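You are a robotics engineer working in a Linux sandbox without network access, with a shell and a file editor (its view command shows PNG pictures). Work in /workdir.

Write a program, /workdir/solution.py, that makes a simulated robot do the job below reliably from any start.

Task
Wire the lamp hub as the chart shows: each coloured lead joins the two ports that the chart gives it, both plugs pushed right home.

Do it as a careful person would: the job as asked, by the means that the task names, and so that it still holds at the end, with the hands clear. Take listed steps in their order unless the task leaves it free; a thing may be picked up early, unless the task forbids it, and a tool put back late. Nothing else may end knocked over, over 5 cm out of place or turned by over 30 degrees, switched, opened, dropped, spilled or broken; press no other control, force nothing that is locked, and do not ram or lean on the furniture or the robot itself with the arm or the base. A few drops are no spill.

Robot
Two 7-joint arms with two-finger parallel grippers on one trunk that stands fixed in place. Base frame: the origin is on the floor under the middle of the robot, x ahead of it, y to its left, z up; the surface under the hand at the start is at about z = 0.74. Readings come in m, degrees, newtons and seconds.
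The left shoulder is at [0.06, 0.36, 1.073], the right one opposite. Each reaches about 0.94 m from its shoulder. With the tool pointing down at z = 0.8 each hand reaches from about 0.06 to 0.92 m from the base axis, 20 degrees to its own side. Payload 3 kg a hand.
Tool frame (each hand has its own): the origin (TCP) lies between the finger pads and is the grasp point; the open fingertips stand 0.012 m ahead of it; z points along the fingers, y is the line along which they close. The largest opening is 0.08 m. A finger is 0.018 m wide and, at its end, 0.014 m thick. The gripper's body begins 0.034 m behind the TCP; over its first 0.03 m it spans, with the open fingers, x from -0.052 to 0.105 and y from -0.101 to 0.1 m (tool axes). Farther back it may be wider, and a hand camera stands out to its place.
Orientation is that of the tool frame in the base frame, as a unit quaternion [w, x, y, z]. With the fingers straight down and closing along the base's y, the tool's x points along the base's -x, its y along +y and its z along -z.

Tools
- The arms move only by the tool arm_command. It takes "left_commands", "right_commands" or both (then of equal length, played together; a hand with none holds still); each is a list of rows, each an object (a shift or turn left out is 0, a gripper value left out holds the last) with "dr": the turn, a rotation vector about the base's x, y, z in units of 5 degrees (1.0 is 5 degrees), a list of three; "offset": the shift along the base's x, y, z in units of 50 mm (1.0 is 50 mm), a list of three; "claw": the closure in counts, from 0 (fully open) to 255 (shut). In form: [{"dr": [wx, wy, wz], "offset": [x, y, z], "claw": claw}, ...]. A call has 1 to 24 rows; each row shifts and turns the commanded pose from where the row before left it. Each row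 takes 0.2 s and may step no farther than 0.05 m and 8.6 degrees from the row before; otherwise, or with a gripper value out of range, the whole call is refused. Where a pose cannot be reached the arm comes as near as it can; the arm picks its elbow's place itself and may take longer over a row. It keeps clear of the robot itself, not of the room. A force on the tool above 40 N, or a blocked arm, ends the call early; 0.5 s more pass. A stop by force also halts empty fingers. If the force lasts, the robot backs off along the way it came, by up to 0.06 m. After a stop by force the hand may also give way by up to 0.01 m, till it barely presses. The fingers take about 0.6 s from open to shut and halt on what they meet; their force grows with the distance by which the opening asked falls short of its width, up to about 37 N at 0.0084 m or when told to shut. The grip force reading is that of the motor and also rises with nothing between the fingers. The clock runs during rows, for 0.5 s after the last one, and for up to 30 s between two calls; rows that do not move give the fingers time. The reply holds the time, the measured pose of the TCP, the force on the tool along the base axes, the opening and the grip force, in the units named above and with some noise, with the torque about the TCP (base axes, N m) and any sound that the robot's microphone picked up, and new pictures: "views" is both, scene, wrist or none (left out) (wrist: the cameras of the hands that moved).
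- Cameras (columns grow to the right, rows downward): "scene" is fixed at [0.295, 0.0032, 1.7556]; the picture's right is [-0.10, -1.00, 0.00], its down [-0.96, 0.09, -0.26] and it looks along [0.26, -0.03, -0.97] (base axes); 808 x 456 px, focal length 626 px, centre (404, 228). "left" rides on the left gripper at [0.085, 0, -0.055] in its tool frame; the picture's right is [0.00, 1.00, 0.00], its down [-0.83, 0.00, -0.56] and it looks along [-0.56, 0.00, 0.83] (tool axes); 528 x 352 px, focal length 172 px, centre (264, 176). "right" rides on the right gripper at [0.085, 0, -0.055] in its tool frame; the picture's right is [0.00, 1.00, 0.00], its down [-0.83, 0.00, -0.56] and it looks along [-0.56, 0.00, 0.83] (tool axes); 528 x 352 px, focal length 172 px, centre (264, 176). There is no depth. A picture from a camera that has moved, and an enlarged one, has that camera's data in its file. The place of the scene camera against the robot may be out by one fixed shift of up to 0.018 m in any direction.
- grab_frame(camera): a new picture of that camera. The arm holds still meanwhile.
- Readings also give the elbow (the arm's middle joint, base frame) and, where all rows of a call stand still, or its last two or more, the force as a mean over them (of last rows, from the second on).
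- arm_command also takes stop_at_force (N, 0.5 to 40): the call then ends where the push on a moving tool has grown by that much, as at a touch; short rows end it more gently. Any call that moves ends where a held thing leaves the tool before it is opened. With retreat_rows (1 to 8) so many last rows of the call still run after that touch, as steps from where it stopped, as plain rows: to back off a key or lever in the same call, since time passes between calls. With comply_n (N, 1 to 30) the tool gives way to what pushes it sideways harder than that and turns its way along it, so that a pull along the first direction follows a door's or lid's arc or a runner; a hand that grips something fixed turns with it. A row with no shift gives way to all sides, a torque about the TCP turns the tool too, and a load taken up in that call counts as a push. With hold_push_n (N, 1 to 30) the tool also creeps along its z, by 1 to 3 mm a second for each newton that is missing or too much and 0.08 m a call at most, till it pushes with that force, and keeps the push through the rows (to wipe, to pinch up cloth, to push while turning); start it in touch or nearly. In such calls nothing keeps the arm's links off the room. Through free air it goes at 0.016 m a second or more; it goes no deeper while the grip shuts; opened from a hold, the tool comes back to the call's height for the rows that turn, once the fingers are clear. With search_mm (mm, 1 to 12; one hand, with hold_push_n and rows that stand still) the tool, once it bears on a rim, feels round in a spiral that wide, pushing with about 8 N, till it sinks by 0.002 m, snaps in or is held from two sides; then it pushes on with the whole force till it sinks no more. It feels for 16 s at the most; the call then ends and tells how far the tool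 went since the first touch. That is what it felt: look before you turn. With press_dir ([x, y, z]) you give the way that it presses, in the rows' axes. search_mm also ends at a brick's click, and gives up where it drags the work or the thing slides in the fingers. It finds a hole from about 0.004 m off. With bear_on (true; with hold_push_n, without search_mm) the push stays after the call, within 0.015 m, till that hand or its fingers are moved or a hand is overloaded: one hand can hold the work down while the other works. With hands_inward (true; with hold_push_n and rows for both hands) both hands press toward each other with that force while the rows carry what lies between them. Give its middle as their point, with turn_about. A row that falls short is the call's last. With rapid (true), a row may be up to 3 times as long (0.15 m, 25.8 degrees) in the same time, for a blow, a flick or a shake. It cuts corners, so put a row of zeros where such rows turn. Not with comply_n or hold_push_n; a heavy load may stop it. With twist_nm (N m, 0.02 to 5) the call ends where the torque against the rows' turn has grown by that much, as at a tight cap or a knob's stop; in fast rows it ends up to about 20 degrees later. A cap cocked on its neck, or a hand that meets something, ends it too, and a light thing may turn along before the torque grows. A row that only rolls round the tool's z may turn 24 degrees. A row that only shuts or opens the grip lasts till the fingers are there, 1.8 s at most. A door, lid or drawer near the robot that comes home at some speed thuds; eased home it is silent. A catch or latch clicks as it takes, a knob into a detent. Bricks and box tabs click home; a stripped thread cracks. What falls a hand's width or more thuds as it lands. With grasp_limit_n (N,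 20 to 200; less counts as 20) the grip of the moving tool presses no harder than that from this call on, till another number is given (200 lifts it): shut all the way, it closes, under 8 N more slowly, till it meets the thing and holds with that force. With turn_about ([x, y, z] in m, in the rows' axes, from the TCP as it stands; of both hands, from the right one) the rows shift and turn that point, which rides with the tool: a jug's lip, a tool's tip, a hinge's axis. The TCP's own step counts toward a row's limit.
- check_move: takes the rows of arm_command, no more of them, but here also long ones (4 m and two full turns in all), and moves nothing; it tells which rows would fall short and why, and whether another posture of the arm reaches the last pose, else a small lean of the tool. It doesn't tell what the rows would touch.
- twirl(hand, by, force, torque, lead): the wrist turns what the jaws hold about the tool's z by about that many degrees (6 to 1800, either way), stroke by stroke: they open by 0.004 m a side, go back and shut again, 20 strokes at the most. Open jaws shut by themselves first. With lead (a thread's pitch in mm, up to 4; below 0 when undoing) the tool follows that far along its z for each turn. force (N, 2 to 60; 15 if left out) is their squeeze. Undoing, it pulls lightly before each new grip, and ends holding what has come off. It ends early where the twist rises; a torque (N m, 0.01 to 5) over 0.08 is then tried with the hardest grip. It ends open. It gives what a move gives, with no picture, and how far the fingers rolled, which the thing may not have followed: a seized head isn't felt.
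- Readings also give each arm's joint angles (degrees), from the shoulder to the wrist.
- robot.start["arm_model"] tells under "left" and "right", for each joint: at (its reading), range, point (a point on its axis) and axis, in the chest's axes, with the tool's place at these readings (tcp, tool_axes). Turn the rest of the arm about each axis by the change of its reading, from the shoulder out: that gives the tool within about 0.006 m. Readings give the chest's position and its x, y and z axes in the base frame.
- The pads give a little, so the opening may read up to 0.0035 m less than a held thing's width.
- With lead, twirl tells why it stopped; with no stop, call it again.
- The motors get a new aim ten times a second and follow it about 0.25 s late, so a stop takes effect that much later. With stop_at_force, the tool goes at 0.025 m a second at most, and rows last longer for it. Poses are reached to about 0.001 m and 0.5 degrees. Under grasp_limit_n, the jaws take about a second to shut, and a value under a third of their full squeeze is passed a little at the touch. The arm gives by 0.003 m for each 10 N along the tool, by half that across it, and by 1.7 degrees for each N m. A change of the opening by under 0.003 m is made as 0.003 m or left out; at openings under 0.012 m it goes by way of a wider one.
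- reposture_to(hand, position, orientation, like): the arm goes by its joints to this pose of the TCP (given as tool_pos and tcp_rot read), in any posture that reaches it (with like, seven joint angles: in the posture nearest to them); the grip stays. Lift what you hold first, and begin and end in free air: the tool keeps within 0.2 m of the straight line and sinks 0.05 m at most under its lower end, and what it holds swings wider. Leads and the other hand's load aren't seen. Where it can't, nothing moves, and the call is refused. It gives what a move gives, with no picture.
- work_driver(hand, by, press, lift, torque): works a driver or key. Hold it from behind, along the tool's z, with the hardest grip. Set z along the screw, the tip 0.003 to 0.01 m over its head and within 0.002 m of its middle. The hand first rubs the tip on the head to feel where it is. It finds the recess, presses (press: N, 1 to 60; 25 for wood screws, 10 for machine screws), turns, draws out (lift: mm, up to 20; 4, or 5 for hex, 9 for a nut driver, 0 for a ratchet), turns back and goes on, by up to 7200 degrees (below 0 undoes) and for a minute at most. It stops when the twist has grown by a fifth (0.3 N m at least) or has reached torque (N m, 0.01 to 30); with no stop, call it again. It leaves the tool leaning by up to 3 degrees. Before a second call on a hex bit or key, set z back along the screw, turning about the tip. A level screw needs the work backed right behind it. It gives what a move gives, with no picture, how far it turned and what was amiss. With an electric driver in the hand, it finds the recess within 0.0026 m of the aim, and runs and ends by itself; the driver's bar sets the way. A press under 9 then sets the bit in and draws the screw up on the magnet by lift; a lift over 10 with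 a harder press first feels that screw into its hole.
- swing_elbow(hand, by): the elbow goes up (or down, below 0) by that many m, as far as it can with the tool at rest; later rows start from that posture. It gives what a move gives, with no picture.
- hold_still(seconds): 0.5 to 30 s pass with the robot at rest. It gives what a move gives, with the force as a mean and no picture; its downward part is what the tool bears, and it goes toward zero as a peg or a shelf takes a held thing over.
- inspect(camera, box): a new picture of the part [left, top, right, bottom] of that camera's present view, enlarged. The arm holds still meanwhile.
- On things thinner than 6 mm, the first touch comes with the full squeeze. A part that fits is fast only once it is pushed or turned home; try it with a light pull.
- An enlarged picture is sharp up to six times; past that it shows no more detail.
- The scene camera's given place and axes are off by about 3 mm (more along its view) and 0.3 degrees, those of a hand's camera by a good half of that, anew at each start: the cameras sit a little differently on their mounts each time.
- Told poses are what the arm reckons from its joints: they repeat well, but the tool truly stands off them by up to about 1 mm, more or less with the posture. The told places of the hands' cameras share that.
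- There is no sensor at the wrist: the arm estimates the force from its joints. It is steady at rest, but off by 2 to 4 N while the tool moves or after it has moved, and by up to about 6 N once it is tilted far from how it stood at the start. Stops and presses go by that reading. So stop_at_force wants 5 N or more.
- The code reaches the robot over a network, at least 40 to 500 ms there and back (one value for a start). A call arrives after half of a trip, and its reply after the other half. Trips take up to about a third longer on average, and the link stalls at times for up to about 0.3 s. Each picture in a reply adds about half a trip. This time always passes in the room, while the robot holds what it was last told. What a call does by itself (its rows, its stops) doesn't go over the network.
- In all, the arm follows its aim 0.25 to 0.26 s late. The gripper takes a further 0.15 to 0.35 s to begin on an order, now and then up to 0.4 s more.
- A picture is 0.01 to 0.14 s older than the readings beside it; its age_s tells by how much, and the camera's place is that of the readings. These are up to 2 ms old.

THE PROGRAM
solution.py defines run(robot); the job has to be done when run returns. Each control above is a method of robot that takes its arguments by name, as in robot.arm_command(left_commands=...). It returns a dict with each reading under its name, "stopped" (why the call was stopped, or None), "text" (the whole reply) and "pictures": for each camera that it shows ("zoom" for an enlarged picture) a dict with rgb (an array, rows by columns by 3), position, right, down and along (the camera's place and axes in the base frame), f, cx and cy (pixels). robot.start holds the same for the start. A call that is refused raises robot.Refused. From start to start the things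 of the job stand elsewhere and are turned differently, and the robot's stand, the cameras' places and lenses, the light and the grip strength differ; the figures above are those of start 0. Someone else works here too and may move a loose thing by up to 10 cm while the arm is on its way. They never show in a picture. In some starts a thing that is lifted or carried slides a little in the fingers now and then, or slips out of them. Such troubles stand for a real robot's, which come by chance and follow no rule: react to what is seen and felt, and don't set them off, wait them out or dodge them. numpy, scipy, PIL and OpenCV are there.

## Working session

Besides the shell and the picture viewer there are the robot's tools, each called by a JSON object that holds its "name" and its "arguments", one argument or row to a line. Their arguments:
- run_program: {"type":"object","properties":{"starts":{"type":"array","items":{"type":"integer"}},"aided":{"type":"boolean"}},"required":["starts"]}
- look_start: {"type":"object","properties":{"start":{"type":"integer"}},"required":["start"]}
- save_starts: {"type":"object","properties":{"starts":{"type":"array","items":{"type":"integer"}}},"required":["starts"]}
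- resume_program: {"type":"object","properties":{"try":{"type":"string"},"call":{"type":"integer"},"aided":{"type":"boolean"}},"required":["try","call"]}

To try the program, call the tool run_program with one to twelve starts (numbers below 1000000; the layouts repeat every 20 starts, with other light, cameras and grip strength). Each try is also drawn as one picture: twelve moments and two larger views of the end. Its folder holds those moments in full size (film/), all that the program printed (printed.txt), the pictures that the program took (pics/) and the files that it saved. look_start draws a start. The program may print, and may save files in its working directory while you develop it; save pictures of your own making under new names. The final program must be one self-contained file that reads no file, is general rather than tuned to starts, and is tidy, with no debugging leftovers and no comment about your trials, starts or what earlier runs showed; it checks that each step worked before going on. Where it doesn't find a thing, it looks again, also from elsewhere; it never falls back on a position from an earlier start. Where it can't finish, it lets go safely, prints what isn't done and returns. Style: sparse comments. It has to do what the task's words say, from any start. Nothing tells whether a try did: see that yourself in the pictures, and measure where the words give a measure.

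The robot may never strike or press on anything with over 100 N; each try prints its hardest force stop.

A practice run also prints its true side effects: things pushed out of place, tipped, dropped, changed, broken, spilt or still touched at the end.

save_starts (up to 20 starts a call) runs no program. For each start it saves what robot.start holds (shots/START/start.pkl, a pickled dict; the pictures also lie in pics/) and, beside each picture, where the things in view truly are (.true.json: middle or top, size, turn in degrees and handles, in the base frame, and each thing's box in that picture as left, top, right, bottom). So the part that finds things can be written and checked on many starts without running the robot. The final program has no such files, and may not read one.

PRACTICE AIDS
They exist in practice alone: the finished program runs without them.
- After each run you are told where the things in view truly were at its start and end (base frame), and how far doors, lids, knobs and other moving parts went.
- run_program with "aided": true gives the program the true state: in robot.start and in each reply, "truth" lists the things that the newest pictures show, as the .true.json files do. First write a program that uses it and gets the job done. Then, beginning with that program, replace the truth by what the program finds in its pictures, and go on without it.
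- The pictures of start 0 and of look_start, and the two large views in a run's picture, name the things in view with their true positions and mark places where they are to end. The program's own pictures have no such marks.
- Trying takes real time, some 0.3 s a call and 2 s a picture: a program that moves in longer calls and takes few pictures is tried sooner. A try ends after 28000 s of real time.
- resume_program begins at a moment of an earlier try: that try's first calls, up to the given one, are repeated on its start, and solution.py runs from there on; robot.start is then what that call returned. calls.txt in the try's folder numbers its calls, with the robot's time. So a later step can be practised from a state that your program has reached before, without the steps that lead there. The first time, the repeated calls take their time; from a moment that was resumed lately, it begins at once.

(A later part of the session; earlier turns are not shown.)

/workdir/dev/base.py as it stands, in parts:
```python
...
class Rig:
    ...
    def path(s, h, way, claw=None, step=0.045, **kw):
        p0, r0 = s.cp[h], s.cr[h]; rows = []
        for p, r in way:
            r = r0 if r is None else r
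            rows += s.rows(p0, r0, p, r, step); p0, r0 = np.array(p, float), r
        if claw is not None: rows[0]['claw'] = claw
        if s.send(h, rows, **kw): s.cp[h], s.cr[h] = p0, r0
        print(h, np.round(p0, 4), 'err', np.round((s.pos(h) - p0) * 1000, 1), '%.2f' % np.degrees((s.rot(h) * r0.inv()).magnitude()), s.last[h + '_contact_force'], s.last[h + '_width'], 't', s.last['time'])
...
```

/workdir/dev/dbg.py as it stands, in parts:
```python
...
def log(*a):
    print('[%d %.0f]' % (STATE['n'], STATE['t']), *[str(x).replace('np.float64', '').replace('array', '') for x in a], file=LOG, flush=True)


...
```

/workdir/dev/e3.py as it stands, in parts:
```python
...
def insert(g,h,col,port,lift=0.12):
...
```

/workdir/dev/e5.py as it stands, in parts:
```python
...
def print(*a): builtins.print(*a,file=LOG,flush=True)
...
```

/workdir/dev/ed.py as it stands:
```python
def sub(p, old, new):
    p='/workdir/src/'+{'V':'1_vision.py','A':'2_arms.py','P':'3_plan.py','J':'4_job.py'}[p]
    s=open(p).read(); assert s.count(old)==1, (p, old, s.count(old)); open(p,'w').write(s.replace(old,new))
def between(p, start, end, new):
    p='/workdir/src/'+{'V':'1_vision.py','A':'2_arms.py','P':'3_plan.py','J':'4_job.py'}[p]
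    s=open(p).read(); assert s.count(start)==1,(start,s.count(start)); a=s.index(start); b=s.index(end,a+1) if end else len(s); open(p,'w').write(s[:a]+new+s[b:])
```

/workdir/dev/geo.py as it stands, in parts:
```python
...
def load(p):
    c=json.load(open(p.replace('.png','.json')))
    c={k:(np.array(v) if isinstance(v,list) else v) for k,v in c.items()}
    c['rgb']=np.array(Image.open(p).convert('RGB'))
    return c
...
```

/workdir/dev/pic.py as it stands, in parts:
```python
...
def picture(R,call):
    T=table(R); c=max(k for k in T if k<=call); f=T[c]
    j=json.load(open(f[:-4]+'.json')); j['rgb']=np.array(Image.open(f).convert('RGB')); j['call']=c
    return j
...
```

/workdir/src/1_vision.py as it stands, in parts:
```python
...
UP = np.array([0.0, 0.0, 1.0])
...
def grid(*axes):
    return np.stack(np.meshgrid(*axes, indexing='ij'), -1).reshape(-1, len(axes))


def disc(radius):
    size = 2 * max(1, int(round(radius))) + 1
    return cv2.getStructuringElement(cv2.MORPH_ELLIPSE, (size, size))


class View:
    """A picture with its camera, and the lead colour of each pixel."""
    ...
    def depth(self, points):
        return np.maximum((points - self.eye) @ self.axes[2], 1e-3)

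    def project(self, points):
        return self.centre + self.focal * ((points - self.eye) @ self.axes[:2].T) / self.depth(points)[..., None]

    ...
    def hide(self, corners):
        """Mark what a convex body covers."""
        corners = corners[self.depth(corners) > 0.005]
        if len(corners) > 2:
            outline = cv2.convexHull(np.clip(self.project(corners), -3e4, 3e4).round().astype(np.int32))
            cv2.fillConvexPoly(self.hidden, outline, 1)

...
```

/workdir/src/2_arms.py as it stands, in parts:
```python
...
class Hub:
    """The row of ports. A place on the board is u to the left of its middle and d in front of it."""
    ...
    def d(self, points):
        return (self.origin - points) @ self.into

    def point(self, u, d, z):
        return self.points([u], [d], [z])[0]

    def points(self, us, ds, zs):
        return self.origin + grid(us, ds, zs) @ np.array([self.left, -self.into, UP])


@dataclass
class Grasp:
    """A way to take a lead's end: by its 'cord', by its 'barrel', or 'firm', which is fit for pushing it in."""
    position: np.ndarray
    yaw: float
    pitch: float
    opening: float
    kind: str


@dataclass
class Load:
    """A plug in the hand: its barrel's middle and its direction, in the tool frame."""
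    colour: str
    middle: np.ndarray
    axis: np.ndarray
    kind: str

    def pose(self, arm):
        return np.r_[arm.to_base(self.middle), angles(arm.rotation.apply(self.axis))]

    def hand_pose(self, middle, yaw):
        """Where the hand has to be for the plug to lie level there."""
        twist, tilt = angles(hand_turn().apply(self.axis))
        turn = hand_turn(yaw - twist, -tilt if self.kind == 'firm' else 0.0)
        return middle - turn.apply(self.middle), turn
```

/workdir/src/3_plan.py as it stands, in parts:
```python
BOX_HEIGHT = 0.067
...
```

```bash
cd /workdir; cat > dev/t12.py <<'E'
import sys,pickle,glob,re,numpy as np,cv2
sys.path.insert(0,'/workdir/dev'); from pic import *
G={}; exec(''.join(open(f).read() for f in sorted(glob.glob('/workdir/src/[123]*.py'))),G); globals().update(G)
rows=[]
for R in ('010_start104','010_start112'):
  R='/workdir/runs/'+R
  ks=sorted(glob.glob(R+'/k*_state.pkl'))
  for k in (ks[0],ks[-1]):
    S=pickle.load(open(k,'rb')); S0=pickle.load(open(ks[0],'rb')); hub=Hub(S0['hub']); c=int(k[-14:-10])
    for cc in (c-1,c):
        v=View(picture(R,cc))
        us,ds=np.arange(0.37,-0.37,-0.0005),np.arange(-0.08,0.02,0.0005)
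        P=hub.points(us,ds,[S['floor']+BOX_HEIGHT]).reshape(len(us),len(ds),3).transpose(1,0,2)
        px=v.project(P).astype(np.float32)
        im=cv2.remap(v.rgb,px[...,0],px[...,1],cv2.INTER_LINEAR).astype(np.uint8)
        im[160,::4]=(255,0,0); im[80,::4]=(255,0,0)
        rows.append(im[20:])
Image.fromarray(np.concatenate(rows[:2]+rows[4:])).save('/workdir/v/a.png')
E
python dev/t12.py
```

```text
(no output)
```

View /workdir/v/a.png

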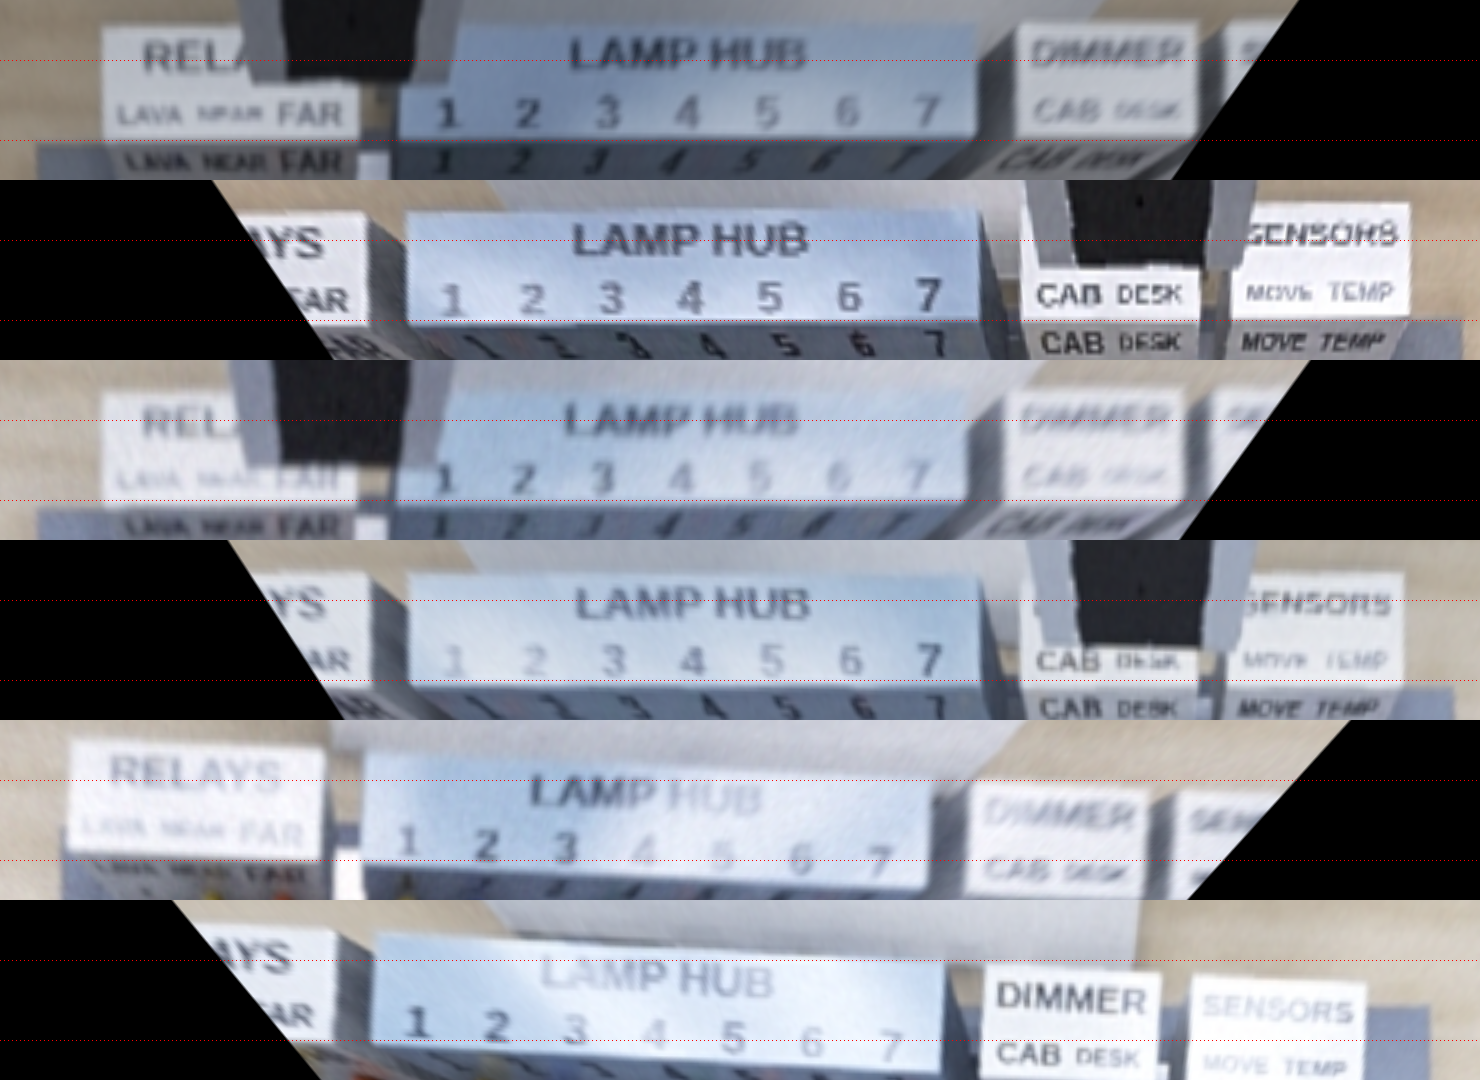

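```bash
cd /workdir/dev; python - <<'E'
from ed import *
sub('A','''    def points(self, us, ds, zs):
        return self.origin + grid(us, ds, zs) @ np.array([self.left, -self.into, UP])
''','''    def points(self, us, ds, zs):
        return self.origin + grid(us, ds, zs) @ np.array([self.left, -self.into, UP])

    def moved(self, points, u, d, turn):
        """Where these points go when the hub slides and turns about its middle."""
        return self.point(u, d, 0.0) + Rotation.from_euler('z', turn, degrees=True).apply(points - self.origin)


class Lettering:
    """The box tops as first seen, by which the hub is found again when it has slid."""

    def __init__(self, hub, views, level):
        self.hub, self.views, self.level = hub, views, level

    def flatten(self, view, move, cell, margin):
        """The fine detail of a picture, laid flat on the box tops and some cells beyond."""
        us = np.arange(-margin, (np.ptp(self.hub.places) + 0.06) / cell + margin) * cell + self.hub.places[-1] - 0.03
        ds = np.arange(-margin, 0.066 / cell + margin) * cell - 0.06
        points = self.hub.moved(self.hub.points(us, ds, [self.level]), *move)
        pixels = view.project(points).reshape(len(us), len(ds), 2).astype(np.float32)
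        per_mm = view.focal / view.depth(points.mean(0)) / 1000
        blur = max(0.8, 700 * cell * per_mm)
        grey = np.log(view.rgb.mean(2) + 10)
        detail = np.tanh(12 * (cv2.GaussianBlur(grey, (0, 0), blur) - cv2.GaussianBlur(grey, (0, 0), 2.5 * blur)))
        detail[cv2.dilate(view.hidden, disc(5 * blur)) > 0] = 0
        return cv2.remap(detail, pixels[..., 0], pixels[..., 1], cv2.INTER_LINEAR)

    def find(self, views):
        """The hub's move since then, as u, d and turn, and from 0 to 1 how well that matches."""
        move = np.zeros(3)
        for cell, margin, turns in ((0.003, 40, np.arange(-24, 25, 1.5)), (0.001, 5, np.linspace(-1, 1, 9)),
                                    (0.0003, 5, np.linspace(-0.2, 0.2, 9))):
            first = [self.flatten(view, (0, 0, 0), cell, 0) for view in self.views]
            scores = np.mean([[cv2.matchTemplate(self.flatten(view, move + [0, 0, turn], cell, margin), then,
                                                 cv2.TM_CCORR_NORMED) for turn in turns]
                              for view, then in zip(views, first)], 0)
            k, row, column = np.unravel_index(scores.argmax(), scores.shape)
            move[2] += turns[k]
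            move[:2] += cell * Rotation.from_euler('z', move[2], degrees=True).apply([row - margin, column - margin, 0])[:2]
        return move, scores.max()
''')
E
cd ..; cat > dev/t13.py <<'E'
import sys,pickle,glob,re,numpy as np,cv2,time
sys.path.insert(0,'/workdir/dev'); from pic import *
G={}; exec(''.join(open(f).read() for f in sorted(glob.glob('/workdir/src/[123]*.py'))),G); globals().update(G)
np.set_printoptions(precision=1,suppress=True)
for R in sys.argv[1:]:
  R='/workdir/runs/'+R
  ks=sorted(glob.glob(R+'/k*_state.pkl')); S0=pickle.load(open(ks[0],'rb')); hub=Hub(S0['hub'])
  def views(k):
    c=int(k[-14:-10]); vs=[View(picture(R,cc)) for cc in (c-1,c)]
    for v in vs:
        tcp=v.eye+[0.085,0,-0.055]
        v.hide(tcp+grid([-0.01,0.01],[-0.027,0.027],[-0.013,0.034]))
    return vs
  L=Lettering(hub,views(ks[0]),S0['floor']+BOX_HEIGHT); print(R)
  for k in ks[1::2]:
    t=time.time(); m,s=L.find(views(k)); S=pickle.load(open(k,'rb'))
    print(k[-14:-10],'u %.1f d %.1f turn %.2f score %.2f'%(m[0]*1e3,m[1]*1e3,m[2],s),'followed %.1f'%(hub.d(S['hub']).mean()*1e3),'%.1fs'%(time.time()-t))
E
python dev/t13.py 010_start104 010_start112
```

```text
/workdir/runs/010_start104
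0092 u 0.7 d -0.7 turn -0.05 score 0.97 followed 0.0 2.1s
0183 u 1.0 d -3.3 turn -0.40 score 0.85 followed -1.6 1.9s
0277 u 0.3 d -3.0 turn -0.05 score 0.95 followed -1.6 2.0s
0372 u 0.3 d -4.3 turn -0.05 score 0.97 followed -4.1 1.9s
0435 u 0.3 d -4.7 turn -0.05 score 0.96 followed -4.1 1.5s
0521 u 1.0 d -6.6 turn -0.35 score 0.87 followed -5.9 1.5s
0584 u 1.7 d -6.6 turn -0.40 score 0.85 followed -5.9 1.5s
0649 u 1.0 d -6.0 turn -0.10 score 0.96 followed -5.9 1.5s
0719 u 1.3 d -7.0 turn -0.20 score 0.92 followed -5.9 1.3s
/workdir/runs/010_start112
0072 u 0.0 d 0.0 turn 0.05 score 0.98 followed 0.0 1.4s
0165 u -0.3 d -1.0 turn -0.05 score 0.97 followed 0.0 1.6s
0247 u -0.3 d -1.6 turn 0.00 score 0.96 followed -2.2 1.4s
0337 u -0.7 d -2.3 turn 0.00 score 0.97 followed -2.2 1.4s
0438 u -1.0 d -3.7 turn -0.10 score 0.98 followed -2.2 1.4s
0505 u -0.3 d -4.0 turn -0.05 score 0.97 followed -3.9 1.6s
0589 u -0.3 d -5.0 turn -0.05 score 0.97 followed -3.9 1.5s
0637 u -0.3 d -5.0 turn -0.05 score 0.97 followed -3.9 1.7s
0701 u -0.3 d -5.3 turn 0.00 score 0.97 followed -3.9 1.7s
0725 u -1.0 d -6.3 turn 0.00 score 0.71 followed -3.9 1.7s
0774 u 20.5 d 9.2 turn -2.90 score 0.58 followed -3.9 1.5s
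0838 u 19.4 d 8.0 turn -2.90 score 0.68 followed -3.9 1.6s
0881 u 19.8 d 8.6 turn -2.85 score 0.84 followed -3.9 1.4s
0912 u 19.4 d 7.7 turn -2.85 score 0.68 followed -3.9 1.4s
0952 u 19.7 d 7.7 turn -2.85 score 0.67 followed -3.9 1.5s
1012 u 19.4 d 7.7 turn -2.90 score 0.68 followed -3.9 1.6s
1034 u 19.8 d 8.7 turn -2.85 score 0.85 followed -3.9 1.5s
1049 u 20.2 d 8.7 turn -2.80 score 0.59 followed -3.9 1.5s
1064 u 19.4 d 8.0 turn -2.90 score 0.68 followed -3.9 1.5s
1086 u 19.5 d 9.0 turn -2.80 score 0.85 followed -3.9 1.5s
1094 u 20.8 d 8.9 turn -2.85 score 0.57 followed -3.9 1.5s
1102 u 19.4 d 7.7 turn -2.85 score 0.68 followed -3.9 1.4s
1117 u 19.4 d 8.0 turn -2.90 score 0.67 followed -3.9 1.5s
1139 u 19.8 d 8.7 turn -2.90 score 0.83 followed -3.9 1.6s
1187 u 20.5 d 9.6 turn -2.90 score 0.57 followed -3.9 1.4s
1237 u 19.8 d 8.7 turn -3.05 score 0.67 followed -3.9 1.6s
1280 u 19.8 d 9.3 turn -3.05 score 0.84 followed -3.9 1.9s
1323 u 20.8 d 9.2 turn -3.00 score 0.58 followed -3.9 1.6s
1366 u 19.5 d 8.3 turn -3.00 score 0.68 followed -3.9 2.0s
1388 u 19.4 d 8.0 turn -3.00 score 0.68 followed -3.9 1.7s
```

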